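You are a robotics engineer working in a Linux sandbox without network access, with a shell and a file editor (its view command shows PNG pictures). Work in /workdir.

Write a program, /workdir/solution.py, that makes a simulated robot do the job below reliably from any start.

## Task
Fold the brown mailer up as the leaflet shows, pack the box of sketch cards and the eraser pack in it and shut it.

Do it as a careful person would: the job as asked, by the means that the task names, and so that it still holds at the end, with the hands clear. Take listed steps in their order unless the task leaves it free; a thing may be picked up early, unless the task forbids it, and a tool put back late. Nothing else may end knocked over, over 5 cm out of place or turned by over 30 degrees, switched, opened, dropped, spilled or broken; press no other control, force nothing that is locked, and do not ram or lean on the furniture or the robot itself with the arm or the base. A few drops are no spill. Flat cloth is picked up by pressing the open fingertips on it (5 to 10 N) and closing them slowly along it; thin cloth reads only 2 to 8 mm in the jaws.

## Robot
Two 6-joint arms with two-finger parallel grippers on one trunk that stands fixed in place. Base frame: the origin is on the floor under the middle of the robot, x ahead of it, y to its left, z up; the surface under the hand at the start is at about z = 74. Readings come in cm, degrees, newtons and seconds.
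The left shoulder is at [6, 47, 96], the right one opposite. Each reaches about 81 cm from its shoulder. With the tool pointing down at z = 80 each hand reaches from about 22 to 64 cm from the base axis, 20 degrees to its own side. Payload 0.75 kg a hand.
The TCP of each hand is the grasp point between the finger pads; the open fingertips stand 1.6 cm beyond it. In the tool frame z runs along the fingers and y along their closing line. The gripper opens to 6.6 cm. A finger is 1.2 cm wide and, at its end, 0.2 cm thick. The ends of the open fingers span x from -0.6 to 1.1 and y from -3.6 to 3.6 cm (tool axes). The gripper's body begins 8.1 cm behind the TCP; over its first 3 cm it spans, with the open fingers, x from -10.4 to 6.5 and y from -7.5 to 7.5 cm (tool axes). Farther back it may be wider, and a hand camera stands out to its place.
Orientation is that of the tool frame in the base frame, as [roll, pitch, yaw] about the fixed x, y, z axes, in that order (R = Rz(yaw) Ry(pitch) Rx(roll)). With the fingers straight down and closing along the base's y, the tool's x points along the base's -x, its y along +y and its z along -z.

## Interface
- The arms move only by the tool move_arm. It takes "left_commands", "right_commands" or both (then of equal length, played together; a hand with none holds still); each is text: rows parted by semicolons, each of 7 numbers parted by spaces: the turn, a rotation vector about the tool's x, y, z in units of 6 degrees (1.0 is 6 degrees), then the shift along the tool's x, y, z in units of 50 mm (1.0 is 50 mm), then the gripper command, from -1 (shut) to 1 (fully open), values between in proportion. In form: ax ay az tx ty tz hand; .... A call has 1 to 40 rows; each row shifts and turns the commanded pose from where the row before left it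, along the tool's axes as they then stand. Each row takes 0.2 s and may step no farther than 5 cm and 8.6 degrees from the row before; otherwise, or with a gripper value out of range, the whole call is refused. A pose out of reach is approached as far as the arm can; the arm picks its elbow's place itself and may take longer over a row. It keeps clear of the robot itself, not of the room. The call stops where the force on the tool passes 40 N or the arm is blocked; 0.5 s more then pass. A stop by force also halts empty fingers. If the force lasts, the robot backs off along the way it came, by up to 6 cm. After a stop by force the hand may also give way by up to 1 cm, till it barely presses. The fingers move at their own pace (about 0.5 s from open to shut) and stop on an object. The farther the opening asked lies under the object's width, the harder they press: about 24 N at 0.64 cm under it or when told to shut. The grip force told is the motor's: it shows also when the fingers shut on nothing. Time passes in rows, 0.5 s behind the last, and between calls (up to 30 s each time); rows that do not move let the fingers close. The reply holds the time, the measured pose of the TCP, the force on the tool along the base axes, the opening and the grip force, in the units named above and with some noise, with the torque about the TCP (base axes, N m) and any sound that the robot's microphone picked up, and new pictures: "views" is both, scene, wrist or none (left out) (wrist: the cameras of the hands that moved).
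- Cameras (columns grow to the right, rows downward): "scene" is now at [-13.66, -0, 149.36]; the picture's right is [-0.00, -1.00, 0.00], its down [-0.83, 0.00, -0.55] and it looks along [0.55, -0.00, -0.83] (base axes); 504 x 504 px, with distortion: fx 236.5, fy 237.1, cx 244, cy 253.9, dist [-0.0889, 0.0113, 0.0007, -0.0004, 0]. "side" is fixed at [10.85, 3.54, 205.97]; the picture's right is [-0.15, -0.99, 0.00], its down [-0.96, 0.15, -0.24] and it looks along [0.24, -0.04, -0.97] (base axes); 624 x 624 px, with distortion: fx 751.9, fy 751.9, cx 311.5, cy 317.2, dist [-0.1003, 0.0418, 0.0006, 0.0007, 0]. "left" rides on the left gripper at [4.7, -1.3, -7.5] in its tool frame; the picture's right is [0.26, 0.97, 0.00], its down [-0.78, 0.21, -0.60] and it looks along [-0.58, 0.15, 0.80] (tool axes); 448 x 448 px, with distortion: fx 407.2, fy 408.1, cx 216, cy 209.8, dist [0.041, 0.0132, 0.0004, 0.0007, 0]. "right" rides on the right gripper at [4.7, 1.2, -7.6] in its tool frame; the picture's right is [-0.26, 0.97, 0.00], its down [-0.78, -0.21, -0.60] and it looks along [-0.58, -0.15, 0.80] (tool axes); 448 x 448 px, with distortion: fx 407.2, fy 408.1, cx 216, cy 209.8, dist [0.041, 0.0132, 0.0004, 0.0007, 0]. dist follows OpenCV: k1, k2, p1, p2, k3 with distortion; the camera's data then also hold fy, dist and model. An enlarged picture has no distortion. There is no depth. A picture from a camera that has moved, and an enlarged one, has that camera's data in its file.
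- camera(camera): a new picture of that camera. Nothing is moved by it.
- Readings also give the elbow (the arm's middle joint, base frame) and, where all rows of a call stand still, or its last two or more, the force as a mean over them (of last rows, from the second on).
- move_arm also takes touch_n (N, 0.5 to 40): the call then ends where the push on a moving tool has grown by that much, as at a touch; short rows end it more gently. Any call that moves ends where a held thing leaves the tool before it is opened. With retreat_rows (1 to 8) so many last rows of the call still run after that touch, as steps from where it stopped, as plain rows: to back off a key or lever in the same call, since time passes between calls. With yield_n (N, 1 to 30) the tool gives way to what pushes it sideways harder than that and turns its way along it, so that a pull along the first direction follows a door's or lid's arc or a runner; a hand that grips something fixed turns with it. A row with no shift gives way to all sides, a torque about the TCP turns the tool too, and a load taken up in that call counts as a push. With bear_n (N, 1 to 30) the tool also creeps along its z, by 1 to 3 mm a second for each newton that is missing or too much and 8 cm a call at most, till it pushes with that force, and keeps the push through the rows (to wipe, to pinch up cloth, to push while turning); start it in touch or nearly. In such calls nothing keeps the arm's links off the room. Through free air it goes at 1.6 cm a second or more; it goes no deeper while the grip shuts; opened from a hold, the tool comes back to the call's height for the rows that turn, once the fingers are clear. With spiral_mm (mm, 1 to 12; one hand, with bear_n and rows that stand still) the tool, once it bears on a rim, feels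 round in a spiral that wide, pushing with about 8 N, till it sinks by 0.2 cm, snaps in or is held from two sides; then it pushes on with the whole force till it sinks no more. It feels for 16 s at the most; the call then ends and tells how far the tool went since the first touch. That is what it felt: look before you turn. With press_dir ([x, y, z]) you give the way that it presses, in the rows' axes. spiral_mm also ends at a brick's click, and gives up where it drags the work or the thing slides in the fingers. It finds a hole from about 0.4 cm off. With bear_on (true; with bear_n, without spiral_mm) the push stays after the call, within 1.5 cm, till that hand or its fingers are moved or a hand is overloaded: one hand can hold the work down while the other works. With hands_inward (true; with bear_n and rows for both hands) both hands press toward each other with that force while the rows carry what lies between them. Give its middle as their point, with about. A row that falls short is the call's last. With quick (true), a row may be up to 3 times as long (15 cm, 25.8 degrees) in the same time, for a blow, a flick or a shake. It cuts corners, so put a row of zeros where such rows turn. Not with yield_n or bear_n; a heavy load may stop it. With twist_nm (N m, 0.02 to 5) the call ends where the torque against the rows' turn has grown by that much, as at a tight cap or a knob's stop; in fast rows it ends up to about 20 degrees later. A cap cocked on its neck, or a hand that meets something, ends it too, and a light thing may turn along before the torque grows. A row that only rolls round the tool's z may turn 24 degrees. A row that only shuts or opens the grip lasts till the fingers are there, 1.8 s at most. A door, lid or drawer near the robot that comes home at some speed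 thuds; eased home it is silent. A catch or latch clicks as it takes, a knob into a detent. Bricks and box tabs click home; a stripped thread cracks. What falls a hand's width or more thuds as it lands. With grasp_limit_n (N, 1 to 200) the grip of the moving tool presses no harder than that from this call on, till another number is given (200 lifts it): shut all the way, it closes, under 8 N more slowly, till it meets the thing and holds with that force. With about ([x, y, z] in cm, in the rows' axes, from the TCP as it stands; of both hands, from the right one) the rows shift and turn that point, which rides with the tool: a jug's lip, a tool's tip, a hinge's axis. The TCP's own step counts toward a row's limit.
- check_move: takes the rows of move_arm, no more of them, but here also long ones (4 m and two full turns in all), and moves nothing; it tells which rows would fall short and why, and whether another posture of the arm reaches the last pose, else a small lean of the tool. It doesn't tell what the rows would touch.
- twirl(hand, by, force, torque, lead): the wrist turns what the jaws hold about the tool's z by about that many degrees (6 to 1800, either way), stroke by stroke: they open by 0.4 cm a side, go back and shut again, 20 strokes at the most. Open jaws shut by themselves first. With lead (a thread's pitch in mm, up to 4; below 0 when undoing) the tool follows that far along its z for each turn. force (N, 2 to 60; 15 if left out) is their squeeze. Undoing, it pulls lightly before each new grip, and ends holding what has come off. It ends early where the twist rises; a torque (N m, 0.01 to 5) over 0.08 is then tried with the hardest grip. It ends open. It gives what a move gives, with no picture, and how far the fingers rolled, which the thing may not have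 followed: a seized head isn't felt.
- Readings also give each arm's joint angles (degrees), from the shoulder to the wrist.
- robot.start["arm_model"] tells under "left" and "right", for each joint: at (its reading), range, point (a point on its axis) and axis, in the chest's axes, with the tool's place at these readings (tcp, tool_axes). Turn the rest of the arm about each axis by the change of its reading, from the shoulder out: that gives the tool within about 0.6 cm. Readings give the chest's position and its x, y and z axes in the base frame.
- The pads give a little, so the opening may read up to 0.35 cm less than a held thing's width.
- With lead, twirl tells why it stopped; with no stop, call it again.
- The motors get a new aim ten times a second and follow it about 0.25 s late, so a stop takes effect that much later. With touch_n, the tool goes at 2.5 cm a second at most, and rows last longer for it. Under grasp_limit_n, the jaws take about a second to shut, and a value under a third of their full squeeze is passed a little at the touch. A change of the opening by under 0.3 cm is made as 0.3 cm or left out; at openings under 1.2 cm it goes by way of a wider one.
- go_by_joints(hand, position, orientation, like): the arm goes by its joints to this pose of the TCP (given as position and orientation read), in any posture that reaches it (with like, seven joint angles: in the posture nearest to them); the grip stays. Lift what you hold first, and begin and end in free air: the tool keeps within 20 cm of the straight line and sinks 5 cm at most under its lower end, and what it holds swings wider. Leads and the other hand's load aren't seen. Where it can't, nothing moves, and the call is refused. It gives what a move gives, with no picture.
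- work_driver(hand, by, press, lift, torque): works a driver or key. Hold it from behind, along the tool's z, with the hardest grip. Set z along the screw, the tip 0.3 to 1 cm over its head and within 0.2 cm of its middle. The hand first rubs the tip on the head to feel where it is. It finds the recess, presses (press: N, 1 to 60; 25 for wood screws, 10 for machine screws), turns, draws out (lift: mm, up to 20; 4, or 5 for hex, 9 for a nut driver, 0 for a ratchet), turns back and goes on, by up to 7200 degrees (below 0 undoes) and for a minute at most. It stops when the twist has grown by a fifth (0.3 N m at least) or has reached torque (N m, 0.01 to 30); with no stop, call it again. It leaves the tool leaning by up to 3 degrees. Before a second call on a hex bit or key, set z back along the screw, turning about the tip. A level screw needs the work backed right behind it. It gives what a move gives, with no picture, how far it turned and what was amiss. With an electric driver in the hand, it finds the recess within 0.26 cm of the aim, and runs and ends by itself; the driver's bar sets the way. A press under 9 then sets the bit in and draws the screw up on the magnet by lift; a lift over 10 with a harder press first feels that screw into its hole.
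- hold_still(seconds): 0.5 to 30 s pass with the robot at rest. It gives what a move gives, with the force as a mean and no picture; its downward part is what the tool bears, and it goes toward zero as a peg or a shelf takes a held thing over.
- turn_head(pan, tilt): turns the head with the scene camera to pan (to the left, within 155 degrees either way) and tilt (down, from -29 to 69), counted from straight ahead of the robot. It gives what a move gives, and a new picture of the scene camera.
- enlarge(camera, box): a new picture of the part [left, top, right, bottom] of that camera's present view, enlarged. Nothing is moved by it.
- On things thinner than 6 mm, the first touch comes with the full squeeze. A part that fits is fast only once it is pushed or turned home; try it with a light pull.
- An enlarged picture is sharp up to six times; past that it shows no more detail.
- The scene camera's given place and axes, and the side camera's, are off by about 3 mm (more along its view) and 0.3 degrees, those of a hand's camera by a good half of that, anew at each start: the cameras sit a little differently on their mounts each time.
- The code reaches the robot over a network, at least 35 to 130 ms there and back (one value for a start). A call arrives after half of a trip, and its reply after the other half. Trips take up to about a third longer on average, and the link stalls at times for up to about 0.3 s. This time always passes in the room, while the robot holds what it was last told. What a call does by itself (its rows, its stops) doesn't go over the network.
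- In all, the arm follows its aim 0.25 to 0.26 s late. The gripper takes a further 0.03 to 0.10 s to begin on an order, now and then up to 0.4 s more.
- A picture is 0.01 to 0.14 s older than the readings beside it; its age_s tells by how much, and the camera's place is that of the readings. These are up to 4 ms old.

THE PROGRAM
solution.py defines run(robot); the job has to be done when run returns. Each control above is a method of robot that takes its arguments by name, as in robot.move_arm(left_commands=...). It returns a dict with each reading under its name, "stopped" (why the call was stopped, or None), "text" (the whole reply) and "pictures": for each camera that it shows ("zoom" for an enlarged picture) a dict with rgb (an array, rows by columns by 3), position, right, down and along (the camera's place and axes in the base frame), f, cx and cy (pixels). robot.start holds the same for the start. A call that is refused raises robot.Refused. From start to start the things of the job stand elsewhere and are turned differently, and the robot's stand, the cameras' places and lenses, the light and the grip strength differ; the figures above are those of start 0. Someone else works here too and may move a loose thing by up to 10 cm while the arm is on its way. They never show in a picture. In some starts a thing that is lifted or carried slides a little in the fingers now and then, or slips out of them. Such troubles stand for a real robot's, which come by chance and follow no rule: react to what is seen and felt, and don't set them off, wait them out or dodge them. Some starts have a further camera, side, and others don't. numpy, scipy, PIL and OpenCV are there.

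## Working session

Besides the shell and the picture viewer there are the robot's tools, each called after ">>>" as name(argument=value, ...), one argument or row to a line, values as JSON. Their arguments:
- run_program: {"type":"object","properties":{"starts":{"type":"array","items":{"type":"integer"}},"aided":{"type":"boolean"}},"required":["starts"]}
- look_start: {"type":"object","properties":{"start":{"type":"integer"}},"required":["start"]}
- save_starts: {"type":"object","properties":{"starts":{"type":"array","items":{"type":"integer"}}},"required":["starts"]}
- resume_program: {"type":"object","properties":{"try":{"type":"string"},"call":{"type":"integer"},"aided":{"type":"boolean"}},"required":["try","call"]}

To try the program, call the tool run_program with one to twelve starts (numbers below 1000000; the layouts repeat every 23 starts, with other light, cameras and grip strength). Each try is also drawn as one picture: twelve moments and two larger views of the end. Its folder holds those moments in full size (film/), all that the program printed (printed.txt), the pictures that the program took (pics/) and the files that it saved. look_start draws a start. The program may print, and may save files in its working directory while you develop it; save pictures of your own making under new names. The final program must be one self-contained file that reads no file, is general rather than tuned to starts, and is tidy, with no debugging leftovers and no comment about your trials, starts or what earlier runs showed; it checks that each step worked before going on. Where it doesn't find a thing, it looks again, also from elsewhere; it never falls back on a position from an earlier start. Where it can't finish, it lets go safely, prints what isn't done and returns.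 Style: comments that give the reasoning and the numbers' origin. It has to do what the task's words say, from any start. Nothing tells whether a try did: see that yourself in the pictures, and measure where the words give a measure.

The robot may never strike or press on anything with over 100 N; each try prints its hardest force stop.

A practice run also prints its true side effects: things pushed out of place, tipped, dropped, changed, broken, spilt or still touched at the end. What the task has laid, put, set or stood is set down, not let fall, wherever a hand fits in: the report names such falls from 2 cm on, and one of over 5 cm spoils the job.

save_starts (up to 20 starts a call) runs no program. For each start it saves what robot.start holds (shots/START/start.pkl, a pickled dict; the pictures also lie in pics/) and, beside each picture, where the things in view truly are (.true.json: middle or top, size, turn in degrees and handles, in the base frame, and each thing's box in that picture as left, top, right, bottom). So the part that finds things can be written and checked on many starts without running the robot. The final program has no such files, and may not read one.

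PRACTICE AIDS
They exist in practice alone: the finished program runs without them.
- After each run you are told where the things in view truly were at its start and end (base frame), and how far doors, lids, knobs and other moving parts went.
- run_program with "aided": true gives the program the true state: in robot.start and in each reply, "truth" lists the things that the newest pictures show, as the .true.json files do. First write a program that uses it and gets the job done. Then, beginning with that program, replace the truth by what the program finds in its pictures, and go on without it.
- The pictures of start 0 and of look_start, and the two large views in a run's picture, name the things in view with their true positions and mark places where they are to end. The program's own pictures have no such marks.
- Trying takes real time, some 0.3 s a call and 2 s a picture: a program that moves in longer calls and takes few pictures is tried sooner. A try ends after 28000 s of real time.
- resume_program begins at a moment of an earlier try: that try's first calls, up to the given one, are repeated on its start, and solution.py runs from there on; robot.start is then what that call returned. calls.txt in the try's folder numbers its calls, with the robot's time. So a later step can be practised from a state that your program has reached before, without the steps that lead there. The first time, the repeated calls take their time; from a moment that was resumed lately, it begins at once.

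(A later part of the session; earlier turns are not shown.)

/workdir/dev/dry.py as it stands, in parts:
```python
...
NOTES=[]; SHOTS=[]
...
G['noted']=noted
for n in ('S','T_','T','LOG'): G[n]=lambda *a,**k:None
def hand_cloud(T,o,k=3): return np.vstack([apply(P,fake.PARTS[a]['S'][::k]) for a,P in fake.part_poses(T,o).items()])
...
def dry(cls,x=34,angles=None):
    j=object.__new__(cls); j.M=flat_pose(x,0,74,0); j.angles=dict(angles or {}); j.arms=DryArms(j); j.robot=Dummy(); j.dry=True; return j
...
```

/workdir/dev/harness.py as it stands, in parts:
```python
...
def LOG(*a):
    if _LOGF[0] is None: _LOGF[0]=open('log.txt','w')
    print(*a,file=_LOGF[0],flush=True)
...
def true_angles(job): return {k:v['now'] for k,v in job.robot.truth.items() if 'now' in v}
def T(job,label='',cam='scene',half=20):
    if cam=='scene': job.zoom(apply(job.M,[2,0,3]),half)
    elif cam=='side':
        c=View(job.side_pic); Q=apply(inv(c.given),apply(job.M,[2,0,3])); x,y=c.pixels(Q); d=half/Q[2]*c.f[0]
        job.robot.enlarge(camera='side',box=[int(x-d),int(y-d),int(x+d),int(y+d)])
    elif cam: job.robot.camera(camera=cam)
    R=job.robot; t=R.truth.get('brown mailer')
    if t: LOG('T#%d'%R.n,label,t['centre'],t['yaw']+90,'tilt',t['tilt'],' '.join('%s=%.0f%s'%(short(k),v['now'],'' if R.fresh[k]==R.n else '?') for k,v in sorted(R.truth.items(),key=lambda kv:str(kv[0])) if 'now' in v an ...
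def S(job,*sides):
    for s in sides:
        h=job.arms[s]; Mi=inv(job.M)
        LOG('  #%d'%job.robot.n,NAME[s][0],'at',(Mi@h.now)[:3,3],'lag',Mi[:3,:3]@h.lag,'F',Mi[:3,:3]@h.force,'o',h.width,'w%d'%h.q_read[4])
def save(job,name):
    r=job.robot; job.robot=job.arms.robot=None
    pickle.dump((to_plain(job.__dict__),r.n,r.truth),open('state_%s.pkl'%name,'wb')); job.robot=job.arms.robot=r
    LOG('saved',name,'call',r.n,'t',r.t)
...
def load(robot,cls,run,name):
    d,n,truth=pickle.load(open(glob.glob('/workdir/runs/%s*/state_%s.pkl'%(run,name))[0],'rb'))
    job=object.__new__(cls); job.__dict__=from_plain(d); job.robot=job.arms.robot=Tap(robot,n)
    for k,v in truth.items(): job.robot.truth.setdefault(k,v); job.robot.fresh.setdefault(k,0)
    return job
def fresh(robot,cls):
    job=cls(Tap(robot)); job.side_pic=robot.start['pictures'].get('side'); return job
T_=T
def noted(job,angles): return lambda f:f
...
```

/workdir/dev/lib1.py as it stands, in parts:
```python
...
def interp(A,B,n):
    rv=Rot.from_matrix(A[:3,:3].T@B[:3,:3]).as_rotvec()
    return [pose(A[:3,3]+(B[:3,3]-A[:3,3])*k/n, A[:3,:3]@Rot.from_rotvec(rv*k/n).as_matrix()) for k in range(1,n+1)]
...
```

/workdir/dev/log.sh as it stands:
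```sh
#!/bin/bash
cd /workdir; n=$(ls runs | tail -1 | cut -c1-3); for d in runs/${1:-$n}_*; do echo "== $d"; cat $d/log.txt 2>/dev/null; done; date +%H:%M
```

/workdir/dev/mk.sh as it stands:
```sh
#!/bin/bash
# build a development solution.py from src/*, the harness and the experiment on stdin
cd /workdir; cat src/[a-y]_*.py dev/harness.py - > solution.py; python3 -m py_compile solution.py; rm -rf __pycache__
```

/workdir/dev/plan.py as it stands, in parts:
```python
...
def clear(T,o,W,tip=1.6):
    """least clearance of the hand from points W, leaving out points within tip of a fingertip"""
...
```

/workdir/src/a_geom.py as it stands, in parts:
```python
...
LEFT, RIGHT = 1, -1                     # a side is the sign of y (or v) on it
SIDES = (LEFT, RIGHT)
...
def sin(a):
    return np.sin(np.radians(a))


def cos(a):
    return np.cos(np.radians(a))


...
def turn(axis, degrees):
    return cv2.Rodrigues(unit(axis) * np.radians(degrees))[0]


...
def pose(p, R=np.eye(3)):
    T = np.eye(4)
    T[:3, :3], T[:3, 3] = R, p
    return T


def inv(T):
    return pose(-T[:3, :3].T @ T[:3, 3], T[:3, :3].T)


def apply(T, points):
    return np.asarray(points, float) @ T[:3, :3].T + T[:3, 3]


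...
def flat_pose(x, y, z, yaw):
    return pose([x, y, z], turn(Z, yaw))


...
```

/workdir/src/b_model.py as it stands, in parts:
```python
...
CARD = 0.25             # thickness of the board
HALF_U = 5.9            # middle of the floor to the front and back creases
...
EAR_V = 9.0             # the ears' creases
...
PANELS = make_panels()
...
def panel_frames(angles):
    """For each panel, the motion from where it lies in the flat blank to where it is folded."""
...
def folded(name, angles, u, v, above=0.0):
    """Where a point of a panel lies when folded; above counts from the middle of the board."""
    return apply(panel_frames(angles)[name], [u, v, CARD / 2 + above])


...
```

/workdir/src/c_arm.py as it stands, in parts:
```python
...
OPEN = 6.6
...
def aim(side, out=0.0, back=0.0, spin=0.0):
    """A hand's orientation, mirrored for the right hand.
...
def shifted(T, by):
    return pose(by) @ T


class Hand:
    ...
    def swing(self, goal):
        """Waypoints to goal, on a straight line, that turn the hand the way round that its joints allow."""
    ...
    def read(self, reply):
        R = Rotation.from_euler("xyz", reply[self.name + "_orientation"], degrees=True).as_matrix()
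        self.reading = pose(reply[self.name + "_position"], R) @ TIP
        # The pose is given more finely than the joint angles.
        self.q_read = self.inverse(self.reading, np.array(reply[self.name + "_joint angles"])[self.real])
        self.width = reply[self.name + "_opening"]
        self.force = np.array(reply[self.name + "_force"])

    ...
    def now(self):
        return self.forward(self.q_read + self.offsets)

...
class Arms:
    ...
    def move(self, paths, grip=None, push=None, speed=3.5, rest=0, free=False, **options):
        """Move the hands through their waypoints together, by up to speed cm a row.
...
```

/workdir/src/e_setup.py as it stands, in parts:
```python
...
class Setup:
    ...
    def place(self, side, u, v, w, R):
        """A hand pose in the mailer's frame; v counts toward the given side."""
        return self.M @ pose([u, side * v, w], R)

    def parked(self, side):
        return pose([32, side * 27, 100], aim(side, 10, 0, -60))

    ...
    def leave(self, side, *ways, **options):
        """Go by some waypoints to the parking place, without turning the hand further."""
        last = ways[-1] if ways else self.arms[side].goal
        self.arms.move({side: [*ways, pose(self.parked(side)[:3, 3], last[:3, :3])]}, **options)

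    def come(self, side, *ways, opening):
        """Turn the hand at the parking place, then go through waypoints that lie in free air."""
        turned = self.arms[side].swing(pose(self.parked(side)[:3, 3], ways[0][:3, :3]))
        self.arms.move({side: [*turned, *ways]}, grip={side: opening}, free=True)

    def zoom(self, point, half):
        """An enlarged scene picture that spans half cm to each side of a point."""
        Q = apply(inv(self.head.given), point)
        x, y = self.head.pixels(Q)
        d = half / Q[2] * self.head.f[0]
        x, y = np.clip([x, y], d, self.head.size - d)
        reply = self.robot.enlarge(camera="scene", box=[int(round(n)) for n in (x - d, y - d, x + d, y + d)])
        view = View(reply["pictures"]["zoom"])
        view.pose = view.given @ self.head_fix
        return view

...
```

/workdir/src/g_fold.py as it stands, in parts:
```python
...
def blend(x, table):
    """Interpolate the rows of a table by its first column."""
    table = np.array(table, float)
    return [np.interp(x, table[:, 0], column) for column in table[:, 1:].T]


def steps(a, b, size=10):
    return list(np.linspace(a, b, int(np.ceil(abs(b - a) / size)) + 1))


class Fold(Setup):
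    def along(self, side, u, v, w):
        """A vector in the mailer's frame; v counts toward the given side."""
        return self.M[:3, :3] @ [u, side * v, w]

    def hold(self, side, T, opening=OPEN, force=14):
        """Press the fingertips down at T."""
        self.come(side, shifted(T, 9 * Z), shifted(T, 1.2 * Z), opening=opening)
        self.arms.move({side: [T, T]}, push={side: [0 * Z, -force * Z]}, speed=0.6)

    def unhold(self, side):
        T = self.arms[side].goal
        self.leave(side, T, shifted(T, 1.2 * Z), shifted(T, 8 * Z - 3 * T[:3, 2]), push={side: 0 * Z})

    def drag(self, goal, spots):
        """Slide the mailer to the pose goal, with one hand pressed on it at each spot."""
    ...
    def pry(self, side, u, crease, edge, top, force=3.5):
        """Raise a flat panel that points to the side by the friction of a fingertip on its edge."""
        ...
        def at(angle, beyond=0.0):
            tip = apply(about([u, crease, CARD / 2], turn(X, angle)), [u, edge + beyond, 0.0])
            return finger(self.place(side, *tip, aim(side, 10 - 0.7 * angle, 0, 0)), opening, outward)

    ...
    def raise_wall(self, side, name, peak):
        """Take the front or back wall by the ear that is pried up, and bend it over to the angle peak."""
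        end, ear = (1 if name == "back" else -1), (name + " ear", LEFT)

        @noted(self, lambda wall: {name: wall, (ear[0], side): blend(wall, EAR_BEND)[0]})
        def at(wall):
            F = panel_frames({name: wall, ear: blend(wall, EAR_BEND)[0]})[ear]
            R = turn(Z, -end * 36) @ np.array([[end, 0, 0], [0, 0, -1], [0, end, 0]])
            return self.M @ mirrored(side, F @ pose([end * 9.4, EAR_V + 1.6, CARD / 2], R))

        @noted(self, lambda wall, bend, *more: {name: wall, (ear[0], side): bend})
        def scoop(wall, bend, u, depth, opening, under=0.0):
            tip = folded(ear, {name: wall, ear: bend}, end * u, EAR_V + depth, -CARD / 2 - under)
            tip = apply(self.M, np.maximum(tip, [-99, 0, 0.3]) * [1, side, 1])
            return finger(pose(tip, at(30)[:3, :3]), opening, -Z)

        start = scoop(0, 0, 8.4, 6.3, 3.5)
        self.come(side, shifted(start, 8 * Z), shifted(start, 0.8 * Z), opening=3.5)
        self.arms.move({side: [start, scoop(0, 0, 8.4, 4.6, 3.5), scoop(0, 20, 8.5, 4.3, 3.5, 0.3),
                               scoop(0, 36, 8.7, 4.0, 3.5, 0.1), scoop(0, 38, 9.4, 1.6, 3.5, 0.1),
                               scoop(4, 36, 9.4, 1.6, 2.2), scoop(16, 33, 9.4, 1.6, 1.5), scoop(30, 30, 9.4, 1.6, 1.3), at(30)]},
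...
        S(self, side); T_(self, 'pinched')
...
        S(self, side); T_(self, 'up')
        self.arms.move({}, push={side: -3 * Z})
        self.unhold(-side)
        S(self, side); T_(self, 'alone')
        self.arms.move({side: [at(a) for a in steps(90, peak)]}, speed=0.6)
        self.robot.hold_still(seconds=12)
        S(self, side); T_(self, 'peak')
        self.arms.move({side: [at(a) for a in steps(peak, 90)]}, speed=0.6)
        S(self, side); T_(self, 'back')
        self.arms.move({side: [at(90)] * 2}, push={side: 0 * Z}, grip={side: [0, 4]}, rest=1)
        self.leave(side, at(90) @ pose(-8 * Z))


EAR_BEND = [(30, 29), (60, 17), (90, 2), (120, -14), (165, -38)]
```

```bash
cd /workdir; cat >> dev/harness.py <<'EOF'
def truth_pose(job):
    R=job.robot; A=[];B=[]; F=panel_frames(true_angles(job))
    for k,t in R.truth.items():
        if 'pivot' in t and R.fresh[k]==R.n and k in PANELS and (PANELS[k].parent=='floor' or k[0] in('rim','inner') and abs(R.truth.get(('outer',k[1]),{}).get('now',99))<5):
            A.append(apply(F[PANELS[k].parent],PANELS[k].hinge)[:2]); B.append(t['pivot'][:2])
    t=R.truth['brown mailer']; A=np.array(A+[[0,0]]); B=np.array(B+[t['centre'][:2]])
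    f=lambda x:np.r_[(A@turn(Z,x[2])[:2,:2].T+x[:2]-B).ravel()/.04,(x[2]-t['yaw']-90)/.3]
    return least_squares(f,[*t['centre'][:2],t['yaw']+90],loss='soft_l1').x
def sync(job,label='',off=(-.67,0,-.45)):
    T(job,label); x=truth_pose(job)+off; job.M=flat_pose(x[0],x[1],74,x[2]); job.angles=true_angles(job)
EOF
python3 - <<'EOF'
s=open('src/g_fold.py').read()
s=s.replace('''        @noted(self, lambda wall: {''','''        grasp = [3.5, 1.6]              # the fingertips' distance from the wall's crease and from the ear's

        @noted(self, lambda wall: {''')
s=s.replace("F @ pose([end * 9.4, EAR_V + 1.6, CARD / 2], R))","F @ pose([end * (HALF_U + grasp[0]), EAR_V + grasp[1], CARD / 2], R))")
s=s.replace('''        self.arms.move({side: [at(a) for a in steps(30, 90)]}, speed=0.6)
        S(self, side); T_(self, 'up')
''','''        for first, last in ((30, 55), (55, 90)):
            self.arms.move({side: [at(a) for a in steps(first, last)]}, speed=0.6)
            # The ear slips in the fingers while it lines up with them.
            u, v, w = apply(inv(self.M), self.arms[side].now[:3, 3]) * [end, side, 1] - [HALF_U, EAR_V, CARD / 2]
            grasp[:] = u * cos(last) + w * sin(last), v / cos(blend(last, EAR_BEND)[0])
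            S(self, side); T_(self, 'up'); LOG(grasp)
''')
s=s.replace("self.arms.move({}, push={side: -3 * Z})","self.arms.move({side: at(90)}, push={side: -3 * Z})")
open('src/g_fold.py','w').write(s)
EOF
dev/mk.sh <<'EOF'
def run(robot):
    j=load(robot,Fold,'023','pried')
    j.raise_wall(LEFT,'back',163)
    sync(j,'after raise')
    j.drag(flat_pose(40,0,74,0),{s:(-1,13) for s in SIDES})
    sync(j,'dragged')
    save(j,'b1')
    j.hold(RIGHT,j.place(RIGHT,-8.3,6,CARD,aim(RIGHT,25,0,-90)),3.0)
    j.pry(LEFT,-8,9,14.42,36)
    j.unhold(RIGHT)
    sync(j,'after pry')
    j.hold(RIGHT,j.place(RIGHT,-1,1,CARD,aim(RIGHT,0,-17,180)),OPEN,14)
    j.raise_wall(LEFT,'front',160)
    sync(j,'after front')
    save(j,'f1')
EOF
```

```text
(no output)
```

>>> resume_program(
  try="023_start2",
  call=41,
  aided=true,
)

```text
start 2: the program crashed; ended at 145 s after 19 calls; force stops 0; side effects: none; picture: runs/026_start2/film.png
truly, at the start (base frame, cm): brown mailer middle [36.1, 1.2, 74.1], turned -97.0 degrees; box of sketch cards middle [46.7, -21.0, 74.9], turned 114.0 degrees; brown mailer inside top [36.5, 1.1, 74.3], turned -97.0 degrees; eraser pack middle [49.8, 29.0, 74.9], turned 160.0 degrees; brown mailer right wall top middle [34.3, -13.7, 74.1], turned to 0.0 degrees (shut 90.0, open 0.0); brown mailer right outer wall middle [34.7, -10.7, 74.1], turned to -0.0 degrees (shut 90.0, open 0.0); brown mailer right inner wall middle [34.0, -16.6, 74.1], turned to 0.0 degrees (shut 90.0, open 0.0); brown mailer right front ear middle [26.3, -9.3, 74.1], turned to -0.0 degrees (shut 90.0, open 0.0); brown mailer right back ear middle [43.1, -11.3, 74.1], turned to 0.0 degrees (shut 90.0, open 0.0); brown mailer left front ear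 middle [29.1, 13.7, 74.1], turned to -0.0 degrees (shut 90.0, open 0.0); brown mailer left outer wall middle [37.5, 13.1, 74.1], turned to -0.0 degrees (shut 90.0, open 0.0); brown mailer left wall top middle [37.9, 16.1, 74.1], turned to 0.0 degrees (shut 90.0, open 0.0); brown mailer front wall middle [27.6, 2.2, 74.1], turned to 0.0 degrees (shut 90.0, open 0.0); brown mailer left inner wall middle [38.2, 19.0, 74.1], turned to 0.0 degrees (shut 90.0, open 0.0); brown mailer back wall middle [44.6, 0.2, 74.1], turned to -0.0 degrees (shut 90.0, open 0.0); brown mailer right lid wing middle [51.9, -10.9, 74.1], turned to 0.0 degrees (shut 90.0, open 0.0)
truly, at the end (base frame, cm): brown mailer middle [35.3, 0.5, 74.1], turned -91.0 degrees; box of sketch cards middle [46.7, -21.0, 74.9], turned 114.0 degrees; brown mailer inside top [35.7, 0.5, 74.3], turned -91.0 degrees; eraser pack middle [49.8, 29.0, 74.9], turned 160.0 degrees; brown mailer right lid wing middle [41.7, -9.7, 85.3], turned to 0.0 degrees (shut 90.0, open 0.0); brown mailer left lid wing middle [42.0, 10.6, 85.3], turned to 0.0 degrees (shut 90.0, open 0.0); brown mailer left inner wall middle [35.5, 18.4, 74.4], turned to 1.3 degrees (shut 90.0, open 0.0); brown mailer right inner wall middle [35.1, -17.4, 74.2], turned to -0.2 degrees (shut 90.0, open 0.0); brown mailer right wall top middle [35.2, -14.5, 74.2], turned to -0.2 degrees (shut 90.0, open 0.0); brown mailer left wall top middle [35.5, 15.5, 74.2], turned to 1.0 degrees (shut 90.0, open 0.0); brown mailer right back ear middle [41.8, -11.1, 76.6], turned to -11.8 degrees (shut 90.0, open 0.0); brown mailer right outer wall middle [35.2, -11.5, 74.2], turned to 0.3 degrees (shut 90.0, open 0.0); brown mailer left back ear middle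 [41.6, 12.0, 76.7], turned to -1.8 degrees (shut 90.0, open 0.0); brown mailer left outer wall middle [35.5, 12.5, 74.2], turned to 0.9 degrees (shut 90.0, open 0.0); brown mailer left front ear middle [27.0, 12.2, 74.3], turned to 1.3 degrees (shut 90.0, open 0.0); brown mailer right front ear middle [26.8, -11.0, 74.2], turned to 1.3 degrees (shut 90.0, open 0.0)
truly, parts that move: brown mailer right wall top turns from 90 (shut) to 0 (open) degrees: 0 at the start, -0.2 to 0.2 on the way, -0.2 at the end; brown mailer right outer wall turns from 90 (shut) to 0 (open) degrees: -0 at the start, -0 to 0.3 on the way, 0.3 at the end; brown mailer right inner wall turns from 90 (shut) to 0 (open) degrees: 0 at the start, -0.2 to 0 on the way, -0.2 at the end; brown mailer right front ear turns from 90 (shut) to 0 (open) degrees: -0 at the start, -0 to 1.3 on the way, 1.3 at the end; brown mailer right back ear turns from 90 (shut) to 0 (open) degrees: 0 at the start, -25.5 to 0 on the way, -11.8 at the end; brown mailer left front ear turns from 90 (shut) to 0 (open) degrees: -0 at the start, -0 to 1.5 on the way, 1.3 at the end; brown mailer left outer wall turns from 90 (shut) to 0 (open) degrees: -0 at the start, -0 to 2.4 on the way, 0.9 at the end; brown mailer left wall top turns from 90 (shut) to 0 (open) degrees: 0 at the start, 0 to 7.7 on the way, 1 at the end
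Traceback (most recent call last):
  File "solution.py", line 829, in run
    j.drag(flat_pose(40,0,74,0),{s:(-1,13) for s in SIDES})
    ~~~~~~^^^^^^^^^^^^^^^^^^^^^^^^^^^^^^^^^^^^^^^^^^^^^^^^^
  File "solution.py", line 668, in drag
    self.arms.move({s: [shifted(T, 8 * Z), shifted(T, Z)] for s, T in starts.items()},
    ~~~~~~~~~~~~~~^^^^^^^^^^^^^^^^^^^^^^^^^^^^^^^^^^^^^^^^^^^^^^^^^^^^^^^^^^^^^^^^^^^^
  File "solution.py", line 338, in move
    self.take(reply, sides)
    ~~~~~~~~~^^^^^^^^^^^^^^
  File "solution.py", line 350, in take
    raise Trouble("a move was cut short: %s" % (reply["stopped"] or [v for k, v in reply.items() if " hand" in k]))
<run_path>.Trouble: a move was cut short: ['row 16 (row 16: joint 6 at its end (1 is at the shoulder); short by 0.6 cm and 5.0 degrees)']
```

```bash
cd /workdir; dev/log.sh
```

```text
== runs/026_start2
  #43 l at [ 8.65 10.89  1.92] lag [-0.11 -0.49  0.63] F [-6.44  3.11  0.4 ] o 0.6 w61
T#44 pinched [35.0, 0.2, 74.1] -1.0 tilt 0 BEl=37 back=9
  #45 l at [ 7.82 11.09  2.57] lag [-0.34 -0.58  0.72] F [ 6.01 -0.62 -7.2 ] o 0.62 w48
T#46 up [35.0, 0.2, 74.1] -1.0 tilt 0 BEl=28 back=35
[np.float64(3.1044467194710537), np.float64(2.2111527135013147)]
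  #47 l at [ 6.05 11.54  2.84] lag [-0.23 -0.33  0.39] F [ 5.93 -2.42 -7.8 ] o 0.21 w42
T#48 up [35.0, 0.3, 74.1] -1.0 tilt 0 BEl=4 back=88
[np.float64(2.714391157921682), np.float64(2.544313207260486)]
  #50 l at [ 5.9  11.72  2.81] lag [-0.09 -0.17  0.03] F [ 1.62 -1.28  5.8 ] o 0.21 w43
T#51 alone [35.0, 0.4, 74.2] -1.0 tilt 0 BEl=3 back=89
  #53 l at [ 4.33 11.41  2.86] lag [-0.58 -0.38 -0.48] F [ 3.92 -1.35  1.8 ] o 0.53 w28
T#54 peak [33.9, 0.3, 74.3] -3.0 tilt 1 BEr=-26 BEl=-29 back=147 front=1
  #55 l at [ 6.28 11.82  3.1 ] lag [-0.47 -0.28 -0.26] F [-2.01  0.37  7.2 ] o 0.21 w43
T#56 back [35.2, 0.2, 77.1] -2.0 tilt 12 BEr=-26? BEl=3 FEl=2 Inl=2 Oul=2 Rml=8 back=91 front=1
T#59 after raise [35.3, 0.5, 74.1] -1.0 tilt 0 BEr=-12 BEl=-2 FEl=1 Inl=1 Oul=1 Rml=1 back=87? front=1?
   >> left hand out of reach, approached as far as the arm can: row 16 (row 16: joint 6 at its end (1 is at the shoulder); short by 0.6 cm and 5.0 degrees)
04:36
```

```bash
cd /workdir; python3 - <<'EOF'
s=open('src/e_setup.py').read()
a=s.index("    def come("); b=s.index("    def zoom(")
s=s[:a]+'''    def come(self, ways, opening):
        """Turn each hand at its parking place, then go through its waypoints, which lie in free air."""
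        turns = {s: self.arms[s].swing(pose(self.parked(s)[:3, 3], ways[s][0][:3, :3])) for s in ways}
        count = max(map(len, turns.values()))
        self.arms.move({s: turns[s] + turns[s][-1:] * (count - len(turns[s])) + ways[s] for s in ways},
                       grip={s: opening for s in ways}, free=True)

'''+s[b:]
open('src/e_setup.py','w').write(s)
s=open('src/g_fold.py').read()
import re
s=re.sub(r"self\.come\(side, (.*), opening=(.*)\)\n",r"self.come({side: [\1]}, \2)\n",s)
s=s.replace('''        self.arms.move({s: [shifted(T, 8 * Z), shifted(T, Z)] for s, T in starts.items()},
                       grip={s: 0 for s in SIDES}, free=True)''','''        self.come({s: [shifted(T, 8 * Z), shifted(T, Z)] for s, T in starts.items()}, 0)''')
s=s.replace('''grip={side: [3.5] * 5 + [2.2, 1.5, 1.3, 0]}, speed=0.4, rest=2)''','''grip={side: [3.5] * 5 + [2.2, 1.5, 1.3, 0]}, push={side: [0 * Z] * 5 + [load(0), load(30)]},
                       speed=0.4, rest=2)''')
s=s.replace('''        start = scoop(0, 0''','''        def load(wall):
            return 2.5 * self.along(side, -end * sin(wall), 0, cos(wall))

        start = scoop(0, 0''')
s=s.replace("steps(first, last)]}, speed=0.6)","steps(first, last)]}, speed=0.6,\n                           push={side: [load(a) for a in steps(first, last)]})")
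s=s.replace("[3.5, 1.6] ","[3.7, 1.6] ").replace("9.4, 1.6","9.6, 1.6").replace("(120, -14), (165, -38)","(120, -14), (145, -27)")
a=s.index("        self.arms.move({side: [at(a) for a in steps(peak, 90)]}"); b=s.index("EAR_BEND =")
s=s[:a]+'''        back = steps(peak, 88)
        self.arms.move({side: [at(a) for a in back]}, speed=0.6, push={side: 0 * Z},
                       grip={side: [np.interp(a, (90, 125, 140), (3.5, 1.5, 0)) for a in back]})
        S(self, side); T_(self, 'back')
        self.leave(side, at(88) @ pose(-8 * Z))


'''+s[b:]
s=s.replace("S(self, side); T_(self, 'up'); LOG(grasp)","S(self, side); T_(self, 'up')")
open('src/g_fold.py','w').write(s)
EOF
dev/dry.py <<'EOF'
j=dry(Fold,35,{'back':88})
j.drag(flat_pose(40,0,74,0),{s:(-1,13) for s in SIDES})
EOF
dev/mk.sh <<'EOF'
def run(robot):
    j=load(robot,Fold,'023','pried')
    j.raise_wall(LEFT,'back',158)
    sync(j,'after raise')
    j.drag(flat_pose(40,0,74,0),{s:(-1,13) for s in SIDES})
    sync(j,'dragged')
    save(j,'b1')
    j.hold(RIGHT,j.place(RIGHT,-8.3,6,CARD,aim(RIGHT,25,0,-90)),3.0)
    j.pry(LEFT,-8,9,14.42,36)
    j.unhold(RIGHT)
    sync(j,'after pry')
    j.hold(RIGHT,j.place(RIGHT,-1,1,CARD,aim(RIGHT,0,-17,180)),OPEN,14)
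    j.raise_wall(LEFT,'front',158)
    sync(j,'after front')
    save(j,'f1')
EOF
```

```text
drag:674 [8] l:Wgl/rail=0.4@7 r:Wgr/rail=0.4@7 l:lid/d405=1.0@7 l:Wgl/d405=1.0@7 r:lid/d405=1.0@7 r:Wgr/d405=1.0@7
drag:682 [6] l:lid/d405=1.0@0 l:Wgl/rail=0.4@0 l:Wgl/d405=1.0@0 r:lid/d405=1.0@0 r:Wgr/rail=0.4@0 r:Wgr/d405=1.0@0
```

>>> resume_program(
  try="023_start2",
  call=41,
  aided=true,
)

```text
start 2: the program ran to its end; ended at 242 s after 55 calls; force stops 0; side effects: none; picture: runs/027_start2/film.png
truly, at the start (base frame, cm): brown mailer middle [36.1, 1.2, 74.1], turned -97.0 degrees; box of sketch cards middle [46.7, -21.0, 74.9], turned 114.0 degrees; brown mailer inside top [36.5, 1.1, 74.3], turned -97.0 degrees; eraser pack middle [49.8, 29.0, 74.9], turned 160.0 degrees; brown mailer right wall top middle [34.3, -13.7, 74.1], turned to 0.0 degrees (shut 90.0, open 0.0); brown mailer right outer wall middle [34.7, -10.7, 74.1], turned to -0.0 degrees (shut 90.0, open 0.0); brown mailer right inner wall middle [34.0, -16.6, 74.1], turned to 0.0 degrees (shut 90.0, open 0.0); brown mailer right front ear middle [26.3, -9.3, 74.1], turned to -0.0 degrees (shut 90.0, open 0.0); brown mailer right back ear middle [43.1, -11.3, 74.1], turned to 0.0 degrees (shut 90.0, open 0.0); brown mailer left front ear middle [29.1, 13.7, 74.1], turned to -0.0 degrees (shut 90.0, open 0.0); brown mailer left outer wall middle [37.5, 13.1, 74.1], turned to -0.0 degrees (shut 90.0, open 0.0); brown mailer left wall top middle [37.9, 16.1, 74.1], turned to 0.0 degrees (shut 90.0, open 0.0); brown mailer front wall middle [27.6, 2.2, 74.1], turned to 0.0 degrees (shut 90.0, open 0.0); brown mailer left inner wall middle [38.2, 19.0, 74.1],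 turned to 0.0 degrees (shut 90.0, open 0.0); brown mailer back wall middle [44.6, 0.2, 74.1], turned to -0.0 degrees (shut 90.0, open 0.0); brown mailer right lid wing middle [51.9, -10.9, 74.1], turned to 0.0 degrees (shut 90.0, open 0.0)
truly, at the end (base frame, cm): brown mailer middle [41.9, -0.2, 74.1], turned -91.0 degrees; box of sketch cards middle [49.9, -21.8, 74.9], turned 87.0 degrees; brown mailer inside top [42.3, -0.2, 74.3], turned -91.0 degrees; eraser pack middle [49.8, 29.0, 74.9], turned 160.0 degrees; brown mailer right lid wing middle [49.3, -10.5, 85.2], turned to 0.0 degrees (shut 90.0, open 0.0); brown mailer right front ear middle [35.4, -11.6, 76.6], turned to -1.2 degrees (shut 90.0, open 0.0); brown mailer left front ear middle [36.0, 11.5, 76.7], turned to 0.9 degrees (shut 90.0, open 0.0); brown mailer left lid wing middle [49.7, 9.8, 85.2], turned to 0.0 degrees (shut 90.0, open 0.0); brown mailer right inner wall middle [41.6, -18.1, 74.2], turned to -0.0 degrees (shut 90.0, open 0.0); brown mailer left inner wall middle [42.3, 17.7, 74.3], turned to -0.0 degrees (shut 90.0, open 0.0); board clip middle [45.8, 44.5, 77.9], turned -90.0 degrees; brown mailer right wall top middle [41.6, -15.2, 74.2], turned to 0.2 degrees (shut 90.0, open 0.0); brown mailer left wall top middle [42.2, 14.8, 74.2], turned to 0.3 degrees (shut 90.0, open 0.0); brown mailer right outer wall middle [41.7, -12.2, 74.2], turned to 0.2 degrees (shut 90.0, open 0.0); brown mailer left outer wall middle [42.2, 11.8, 74.2], turned to 0.7 degrees (shut 90.0, open 0.0); stump cup middle [34.0, 51.0, 77.0], turned -80.0 degrees
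truly, parts that move: brown mailer right wall top turns from 90 (shut) to 0 (open) degrees: 0 at the start, 0 to 0.3 on the way, 0.2 at the end; brown mailer right outer wall turns from 90 (shut) to 0 (open) degrees: -0 at the start, -0 to 0.2 on the way, 0.2 at the end; brown mailer right inner wall turns from 90 (shut) to 0 (open) degrees: 0 at the start, 0 to 0 on the way, -0 at the end; brown mailer right front ear turns from 90 (shut) to 0 (open) degrees: -0 at the start, -8 to -0 on the way, -1.2 at the end; brown mailer right back ear turns from 90 (shut) to 0 (open) degrees: 0 at the start, -20.1 to 0 on the way, -8.4 at the end; brown mailer left front ear turns from 90 (shut) to 0 (open) degrees: -0 at the start, -12.6 to 38.7 on the way, 0.9 at the end; brown mailer left outer wall turns from 90 (shut) to 0 (open) degrees: -0 at the start, -0 to 1 on the way, 0.7 at the end; brown mailer left wall top turns from 90 (shut) to 0 (open) degrees: 0 at the start, 0 to 0.3 on the way, 0.3 at the end
```

```bash
cd /workdir; dev/log.sh
```

```text
== runs/027_start2
  #43 l at [ 8.9  10.87  2.21] lag [-0.19 -0.47  0.44] F [-5.15  3.43 -2.1 ] o 0.53 w61
T#44 pinched [35.0, 0.2, 74.1] -1.0 tilt 0 BEl=38 back=13
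  #45 l at [ 7.96 11.1   2.95] lag [-0.36 -0.59  0.51] F [ 8.32 -1.49 -7.9 ] o 0.57 w48
T#46 up [35.0, 0.2, 74.1] -1.0 tilt 0 BEl=29 back=38
  #47 l at [ 5.85 11.66  3.24] lag [-0.03 -0.44  0.38] F [ 5.91 -0.62 -5.3 ] o 0.21 w43
T#48 up [34.9, 0.3, 74.1] 0.0 tilt 0 BEl=3 back=88
  #50 l at [ 5.82 11.74  3.22] lag [-0.01 -0.08  0.02] F [ 0.93 -1.99  6.4 ] o 0.21 w43
T#51 alone [34.9, 0.4, 74.2] 0.0 tilt 0 BEl=2 back=89
  #53 l at [ 3.9  11.61  2.64] lag [-0.44 -0.24 -0.23] F [0.49 1.01 7.9 ] o 0.51 w38
T#54 peak [34.8, 0.4, 74.3] -1.0 tilt 1 BEr=-20 BEl=-20 FEl=1 Oul=1 back=145 front=1
  #55 l at [ 5.92 11.7   3.29] lag [-0.05 -0.04 -0.05] F [-4.21  0.64  2.6 ] o 3.36 w43
T#56 back [32.6, 1.0, 74.2] -8.0 tilt 0 BEr=-8 BEl=3 FEl=1 back=85 front=1
T#58 after raise [32.6, 1.0, 74.2] -8.0 tilt 0 BEr=-8 BEl=3 FEl=1 back=85? front=1?
T#67 dragged [40.6, -0.1, 74.2] -1.0 tilt 0 BEr=-8? BEl=3? FEl=1 back=85? front=1?
saved b1 call 67 t 160.2
  #71 l at [-8.13 12.34  0.42] lag [ 0.13  0.02 -0.06] F [-2.91  5.95  2.  ] o 4.26 w32
  #72 l at [-8.09 11.55  2.44] lag [ 0.09 -0.12  0.22] F [-4.56  8.62  3.2 ] o 4.26 w66
T#73 pried [40.6, 0.0, 74.2] -1.0 tilt 0 BEr=-8 BEl=3 FEl=33 back=82
T#77 after pry [40.6, 0.0, 74.2] -1.0 tilt 0 BEr=-8? BEl=3 FEl=11 back=82?
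  #81 l at [-8.48 10.8   2.37] lag [-0.23 -0.4   0.27] F [ 0.26 -3.5  -5.7 ] o 0.62 w33
T#82 pinched [40.6, -0.1, 74.2] -1.0 tilt 0 BEr=-8 BEl=3 FEl=39 back=82 front=15
  #83 l at [-7.58 11.06  2.94] lag [-0.01 -0.54  0.52] F [-5.37  4.   -3.2 ] o 0.76 w35
T#84 up [40.6, -0.1, 74.2] -1.0 tilt 0 BEr=-8 BEl=3 FEl=31 back=82 front=36
  #85 l at [-6.08 11.38  3.12] lag [ 0.26 -0.21  0.28] F [-8.29  4.65  0.9 ] o 0.76 w44
T#86 up [40.7, -0.1, 74.1] -1.0 tilt 0 BEr=-8 BEl=3 FEl=14 back=82 front=74
  #88 l at [-6.14 11.42  3.05] lag [ 0.32 -0.03  0.06] F [-2.76  3.15  7.1 ] o 0.67 w45
T#89 alone [40.7, -0.1, 74.2] -1.0 tilt 0 BEr=-8? BEl=3 FEl=12 back=82 front=74
  #91 l at [-3.83 11.22  2.35] lag [ 0.3  -0.09 -0.1 ] F [-6.78  4.28  9.3 ] o 0.76 w64
T#92 peak [41.1, -0.3, 74.2] 0.0 tilt 0 BEr=-8? BEl=3 FEr=-8 FEl=-12 back=82 front=140
  #93 l at [-5.82 11.38  3.21] lag [-0.06  0.   -0.1 ] F [ 3.72 -1.13 -4.  ] o 3.52 w44
T#94 back [41.9, -0.2, 74.1] -1.0 tilt 0 BEr=-8? BEl=3 FEr=-1 FEl=1 Oul=1 back=81 front=83
T#96 after front [41.9, -0.2, 74.1] -1.0 tilt 0 BEr=-8? BEl=3? FEr=-1 FEl=1 Oul=1 back=81? front=83?
saved f1 call 96 t 241.6
04:39
```

```bash
cd /workdir; python3 - <<'EOF'
s=open('src/g_fold.py').read()
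s=s.replace("(145, -27)]","(180, -44)]")
s=s.replace("steps(90, peak)]}, speed=0.6)","steps(90, peak)]}, speed=0.6,\n                       push={side: [-np.interp(a, (90, 160), (3, 7)) * Z for a in steps(90, peak)]})")
s=s.replace("speed=0.6, push={side: 0 * Z},\n                       grip={side: [np.interp","speed=0.6,\n                       push={side: [-np.interp(a, (90, 160), (0, 5)) * Z for a in back]},\n                       grip={side: [np.interp")
open('src/g_fold.py','w').write(s)
EOF
dev/mk.sh <<'EOF'
def run(robot):
    j=load(robot,Fold,'023','pried')
    j.raise_wall(LEFT,'back',178)
    sync(j,'after raise')
    j.drag(flat_pose(38,0,74,0),{s:(-2,15) for s in SIDES})
    sync(j,'dragged')
    save(j,'b1')
    j.hold(RIGHT,j.place(RIGHT,-8.3,6,CARD,aim(RIGHT,25,0,-90)),3.0)
    j.pry(LEFT,-8,9,14.42,36)
    j.unhold(RIGHT)
    sync(j,'after pry')
    j.hold(RIGHT,j.place(RIGHT,-1,1,CARD,aim(RIGHT,0,-17,180)),OPEN,14)
    j.raise_wall(LEFT,'front',178)
    sync(j,'after front')
    save(j,'f1')
EOF
dev/dry.py <<'EOF'
j=dry(Fold,38,{'back':93})
j.hold(RIGHT,j.place(RIGHT,-1,1,CARD,aim(RIGHT,0,-17,180)),OPEN,14)
j.raise_wall(LEFT,'front',178)
EOF
```

```text
raise_wall:728 [31] l:FEl/f=-0.3@22 l:plate/cam=1.1@22
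raise_wall:735 [7] l:FEl/f=-0.0@2
raise_wall:735 [12] l:FEl/f=-0.2@10
raise_wall:741 [1] l:FEl/f=-0.0@0
raise_wall:744 [28] l:FEl/f=-0.2@4 l:Wgl/cam=-0.0@20 l:Inl/rail=0.1@27 l:BEl/cam=1.0@26 l:Wgl/rail=-0.8@27 l:table/rail=0.2@27
raise_wall:749 [28] l:Inl/rail=0.1@0 l:FEl/f=-0.2@4 l:Wgl/rail=-0.8@0 l:table/rail=0.2@0 l:BEl/cam=1.0@2 l:Wgl/cam=-0.1@6
```

```bash
cd /workdir; python3 - <<'EOF'
s=open('src/g_fold.py').read()
s=s.replace("(180, -44)]","(150, -28)]")
a=s.index("        self.arms.move({side: [at(a) for a in steps(90, peak)]}"); b=s.index("EAR_BEND =")
s=s[:a]+'''        self.arms.move({side: [at(a) for a in steps(90, 150)]}, speed=0.6)
        S(self, side); T_(self, 'over')
        slack = at(145)
        back = [at(a) for a in steps(145, 88)]
        sync(self, 'before press')

        @noted(self, lambda wall: {name: wall, (ear[0], side): -25})
        def press(wall):
            u, _, w = folded(name, {name: wall}, end * 9.7, 0, -CARD / 2)
            return self.place(-side, u - end * 0.5, 3.3, w, aim(-side, 0, 0, 0) if name == "back" else aim(-side, 0, -8, 180))

        self.come({-side: [shifted(press(128), 12 * Z), press(128)]}, 4.0)
        self.arms.move({-side: [press(a) for a in steps(128, 145)]}, push={-side: -3 * Z}, speed=0.4)
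        self.arms.move({-side: [press(a) for a in steps(145, peak)], side: slack}, grip={side: 2.2},
                       push={-side: -5 * Z, side: 0 * Z}, speed=0.3)
        self.robot.hold_still(seconds=12)
        S(self, -side); T_(self, 'peak')
        self.arms.move({-side: [press(a) for a in steps(peak, 140)]}, push={-side: -3 * Z}, speed=0.4)
        self.arms.move({}, grip={side: 0}, rest=3)
        self.leave(-side, shifted(press(135), Z), shifted(press(128), 12 * Z), push={-side: 0 * Z})
        self.arms.move({side: back}, grip={side: [0, 0.5, 1.5, 2.0, 2.5, 3, 3.5]}, speed=0.6)
        S(self, side); T_(self, 'back')
        self.leave(side, back[-1] @ pose(-8 * Z))


'''+s[b:]
open('src/g_fold.py','w').write(s)
s=open('dev/dry.py').read()
s=s.replace("('S','T_','T','LOG')","('S','T_','T','LOG','sync')")
open('dev/dry.py','w').write(s)
EOF
dev/mk.sh <<'EOF'
def run(robot):
    j=load(robot,Fold,'023','pried')
    j.raise_wall(LEFT,'back',160)
    sync(j,'after raise')
    j.drag(flat_pose(38,0,74,0),{s:(-2,15) for s in SIDES})
    sync(j,'dragged')
    save(j,'b1')
    j.hold(RIGHT,j.place(RIGHT,-8.3,6,CARD,aim(RIGHT,25,0,-90)),3.0)
    j.pry(LEFT,-8,9,14.42,36)
    j.unhold(RIGHT)
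    sync(j,'after pry')
    j.hold(RIGHT,j.place(RIGHT,-1,1,CARD,aim(RIGHT,0,-17,180)),OPEN,14)
    j.raise_wall(LEFT,'front',158)
    sync(j,'after front')
    save(j,'f1')
EOF
dev/dry.py <<'EOF'
j=dry(Fold,34)
j.hold(RIGHT,j.place(RIGHT,-1,0,CARD,aim(RIGHT,0,-30,0)),OPEN,14)
j.raise_wall(LEFT,'back',160)
NOTES.clear(); print()
j=dry(Fold,38,{'back':93})
j.hold(RIGHT,j.place(RIGHT,-1,1,CARD,aim(RIGHT,0,-17,180)),OPEN,14)
j.raise_wall(LEFT,'front',160)
EOF
```

```text
raise_wall:728 [32] l:BEl/f=-0.5@24
raise_wall:735 [7] l:BEl/f=-0.0@6
raise_wall:735 [12] l:BEl/f=-0.2@10
raise_wall:741 [1] l:BEl/f=-0.0@0
raise_wall:744 [19] l:BEl/f=-0.2@4
come:557 [19] l:BEl/f=0.1@18 l:Wgl/f=0.1@18 l:Wgl/cam=0.3@18 r:lid/f=-0.3@18 r:lid/cam=0.6@18 r:tuck/cam=0.8@18
raise_wall:756 [5] l:BEl/f=-0.4@2 l:Wgl/f=0.1@0 l:Wgl/cam=0.3@0 r:lid/f=-0.3@0 r:lid/cam=0.6@0 r:tuck/cam=0.8@0
raise_wall:757 [7] l:BEl/f=-0.1@6
raise_wall:761 [5] l:BEl/f=-0.1@0
raise_wall:762 [4] l:BEl/f=-0.0@0
leave:551 [13] l:BEl/f=-0.1@0 l:Wgl/cam=0.3@0 r:lid/f=-0.2@0 r:lid/cam=0.7@0 r:tuck/cam=0.7@0
raise_wall:764 [19] l:BEl/f=-0.0@0

raise_wall:728 [31] l:FEl/f=-0.3@22 l:plate/cam=1.1@22
raise_wall:735 [7] l:FEl/f=-0.0@2
raise_wall:735 [12] l:FEl/f=-0.2@10
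raise_wall:741 [1] l:FEl/f=-0.0@0
raise_wall:744 [19] l:FEl/f=-0.2@4 l:Wgl/cam=0.6@18
come:557 [15] l:FEl/f=0.1@14 l:Wgl/cam=0.6@14
raise_wall:756 [5] l:FEl/f=-0.4@2 l:Wgl/cam=0.6@0
raise_wall:757 [7] l:Wgl/cam=0.8@0 l:FEl/f=-0.1@6
raise_wall:761 [5] l:FEl/f=-0.1@0
raise_wall:762 [4] l:FEl/f=-0.0@0
leave:551 [13] l:FEl/f=-0.1@0
raise_wall:764 [19] l:FEl/f=-0.0@0
```

```bash
cd /workdir; sed -i 's/aim(-side, 0, 0, 0) if name/aim(-side, 0, 7, 0) if name/' src/g_fold.py solution.py
```

```text
(no output)
```

>>> resume_program(
  try="023_start2",
  call=41,
  aided=true,
)

```text
start 2: the program crashed; ended at 163 s after 27 calls; force stops 0; side effects: none; picture: runs/028_start2/film.png
truly, at the start (base frame, cm): brown mailer middle [36.1, 1.2, 74.1], turned -97.0 degrees; box of sketch cards middle [46.7, -21.0, 74.9], turned 114.0 degrees; brown mailer inside top [36.5, 1.1, 74.3], turned -97.0 degrees; eraser pack middle [49.8, 29.0, 74.9], turned 160.0 degrees; brown mailer right wall top middle [34.3, -13.7, 74.1], turned to 0.0 degrees (shut 90.0, open 0.0); brown mailer right outer wall middle [34.7, -10.7, 74.1], turned to -0.0 degrees (shut 90.0, open 0.0); brown mailer right inner wall middle [34.0, -16.6, 74.1], turned to 0.0 degrees (shut 90.0, open 0.0); brown mailer right front ear middle [26.3, -9.3, 74.1], turned to -0.0 degrees (shut 90.0, open 0.0); brown mailer right back ear middle [43.1, -11.3, 74.1], turned to 0.0 degrees (shut 90.0, open 0.0); brown mailer left front ear middle [29.1, 13.7, 74.1], turned to -0.0 degrees (shut 90.0, open 0.0); brown mailer left outer wall middle [37.5, 13.1, 74.1], turned to -0.0 degrees (shut 90.0, open 0.0); brown mailer left wall top middle [37.9, 16.1, 74.1], turned to 0.0 degrees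 (shut 90.0, open 0.0); brown mailer front wall middle [27.6, 2.2, 74.1], turned to 0.0 degrees (shut 90.0, open 0.0); brown mailer left inner wall middle [38.2, 19.0, 74.1], turned to 0.0 degrees (shut 90.0, open 0.0); brown mailer back wall middle [44.6, 0.2, 74.1], turned to -0.0 degrees (shut 90.0, open 0.0); brown mailer right lid wing middle [51.9, -10.9, 74.1], turned to 0.0 degrees (shut 90.0, open 0.0)
truly, at the end (base frame, cm): brown mailer middle [31.2, 2.2, 74.1], turned -106.0 degrees; box of sketch cards middle [46.7, -21.0, 74.9], turned 114.0 degrees; brown mailer inside top [31.6, 2.1, 74.3], turned -106.0 degrees; eraser pack middle [49.8, 29.0, 74.9], turned 160.0 degrees; brown mailer left wall top middle [35.2, 16.7, 74.2], turned to 0.1 degrees (shut 90.0, open 0.0); brown mailer right wall top middle [27.2, -12.2, 74.2], turned to 0.2 degrees (shut 90.0, open 0.0); brown mailer left inner wall middle [36.0, 19.5, 74.2], turned to 0.0 degrees (shut 90.0, open 0.0); brown mailer right inner wall middle [26.4, -15.0, 74.2], turned to 0.0 degrees (shut 90.0, open 0.0); brown mailer left outer wall middle [34.4, 13.8, 74.2], turned to 0.1 degrees (shut 90.0, open 0.0); brown mailer right outer wall middle [28.0, -9.3, 74.2], turned to 0.3 degrees (shut 90.0, open 0.0); brown mailer left front ear middle [26.2, 15.7, 74.3], turned to 1.3 degrees (shut 90.0, open 0.0); brown mailer right front ear middle [20.0, -6.7, 74.2], turned to 0.5 degrees (shut 90.0, open 0.0); brown mailer left back ear middle [40.1, 11.8, 76.7], turned to 3.2 degrees (shut 90.0, open 0.0); brown mailer right back ear middle [34.2, -10.6, 76.6], turned to -4.7 degrees (shut 90.0, open 0.0); brown mailer right lid wing middle [35.3, -9.4, 85.3], turned to 0.0 degrees (shut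 90.0, open 0.0); brown mailer left lid wing middle [40.7, 10.1, 85.3], turned to 0.0 degrees (shut 90.0, open 0.0)
truly, parts that move: brown mailer right wall top turns from 90 (shut) to 0 (open) degrees: 0 at the start, 0 to 0.3 on the way, 0.2 at the end; brown mailer right outer wall turns from 90 (shut) to 0 (open) degrees: -0 at the start, -0.9 to 0.5 on the way, 0.3 at the end; brown mailer right inner wall turns from 90 (shut) to 0 (open) degrees: 0 at the start, 0 to 0 on the way, 0 at the end; brown mailer right front ear turns from 90 (shut) to 0 (open) degrees: -0 at the start, -0 to 0.5 on the way, 0.5 at the end; brown mailer right back ear turns from 90 (shut) to 0 (open) degrees: 0 at the start, -16.5 to 0 on the way, -4.7 at the end; brown mailer left front ear turns from 90 (shut) to 0 (open) degrees: -0 at the start, -0 to 1.4 on the way, 1.3 at the end; brown mailer left outer wall turns from 90 (shut) to 0 (open) degrees: -0 at the start, -0 to 0.9 on the way, 0.1 at the end; brown mailer left wall top turns from 90 (shut) to 0 (open) degrees: 0 at the start, 0 to 0.1 on the way, 0.1 at the end
Traceback (most recent call last):
  File "solution.py", line 851, in run
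    j.drag(flat_pose(38,0,74,0),{s:(-2,15) for s in SIDES})
    ~~~~~~^^^^^^^^^^^^^^^^^^^^^^^^^^^^^^^^^^^^^^^^^^^^^^^^^
  File "solution.py", line 670, in drag
    self.come({s: [shifted(T, 8 * Z), shifted(T, Z)] for s, T in starts.items()}, 0)
    ~~~~~~~~~^^^^^^^^^^^^^^^^^^^^^^^^^^^^^^^^^^^^^^^^^^^^^^^^^^^^^^^^^^^^^^^^^^^^^^^
  File "solution.py", line 557, in come
    self.arms.move({s: turns[s] + turns[s][-1:] * (count - len(turns[s])) + ways[s] for s in ways},
    ~~~~~~~~~~~~~~^^^^^^^^^^^^^^^^^^^^^^^^^^^^^^^^^^^^^^^^^^^^^^^^^^^^^^^^^^^^^^^^^^^^^^^^^^^^^^^^^
  File "solution.py", line 338, in move
    self.take(reply, sides)
    ~~~~~~~~~^^^^^^^^^^^^^^
  File "solution.py", line 350, in take
    raise Trouble("a move was cut short: %s" % (reply["stopped"] or [v for k, v in reply.items() if " hand" in k]))
<run_path>.Trouble: a move was cut short: ["row 5 (row 5: the arm would meet the robot's body; short by 0.4 cm and 0.0 degrees)"]
```

```bash
cd /workdir; dev/log.sh | grep -v " up \|pinched\|alone"
```

```text
== runs/028_start2
  #43 l at [ 8.88 10.81  2.17] lag [-0.17 -0.41  0.47] F [-0.94  2.69 -1.7 ] o 0.62 w61
  #45 l at [ 7.95 11.13  2.79] lag [-0.36 -0.62  0.67] F [ 8.2  -0.09 -8.  ] o 0.76 w48
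  #47 l at [ 6.05 11.79  3.17] lag [-0.23 -0.54  0.31] F [ 6.2   0.28 -5.2 ] o 0.76 w43
  #50 l at [ 6.04 12.02  3.12] lag [-0.24 -0.23  0.05] F [ 2.43 -2.17  5.8 ] o 0.69 w43
  #52 l at [ 3.93 11.68  2.81] lag [-0.01 -0.22 -0.03] F [ 2.02 -1.47 -0.8 ] o 0.62 w31
T#53 over [34.6, 0.4, 74.1] 0.0 tilt 0 BEl=-19 back=134
T#54 before press [34.6, 0.4, 74.1] 0.0 tilt 0 BEl=-19 back=134
  #58 r at [ 2.48 -3.33  2.04] lag [-0.61  0.02 -0.5 ] F [ 1.9  -0.59 11.6 ] o 4.0 w67
T#59 peak [33.2, 1.0, 74.1] -6.0 tilt 0 BEr=-16 BEl=-19 back=144
  #63 l at [ 6.35 11.6   3.16] lag [-0.07 -0.05  0.01] F [-3.1   1.19  2.4 ] o 3.54 w43
T#64 back [31.2, 2.2, 74.1] -16.0 tilt 0 BEr=-5 BEl=3 FEl=1 back=84 front=1
T#66 after raise [31.2, 2.2, 74.1] -16.0 tilt 0 BEr=-5 BEl=3 FEl=1 back=84? front=1?
   >> right hand out of reach, approached as far as the arm can: row 5 (row 5: the arm would meet the robot's body; short by 0.4 cm and 0.0 degrees)
04:43
```

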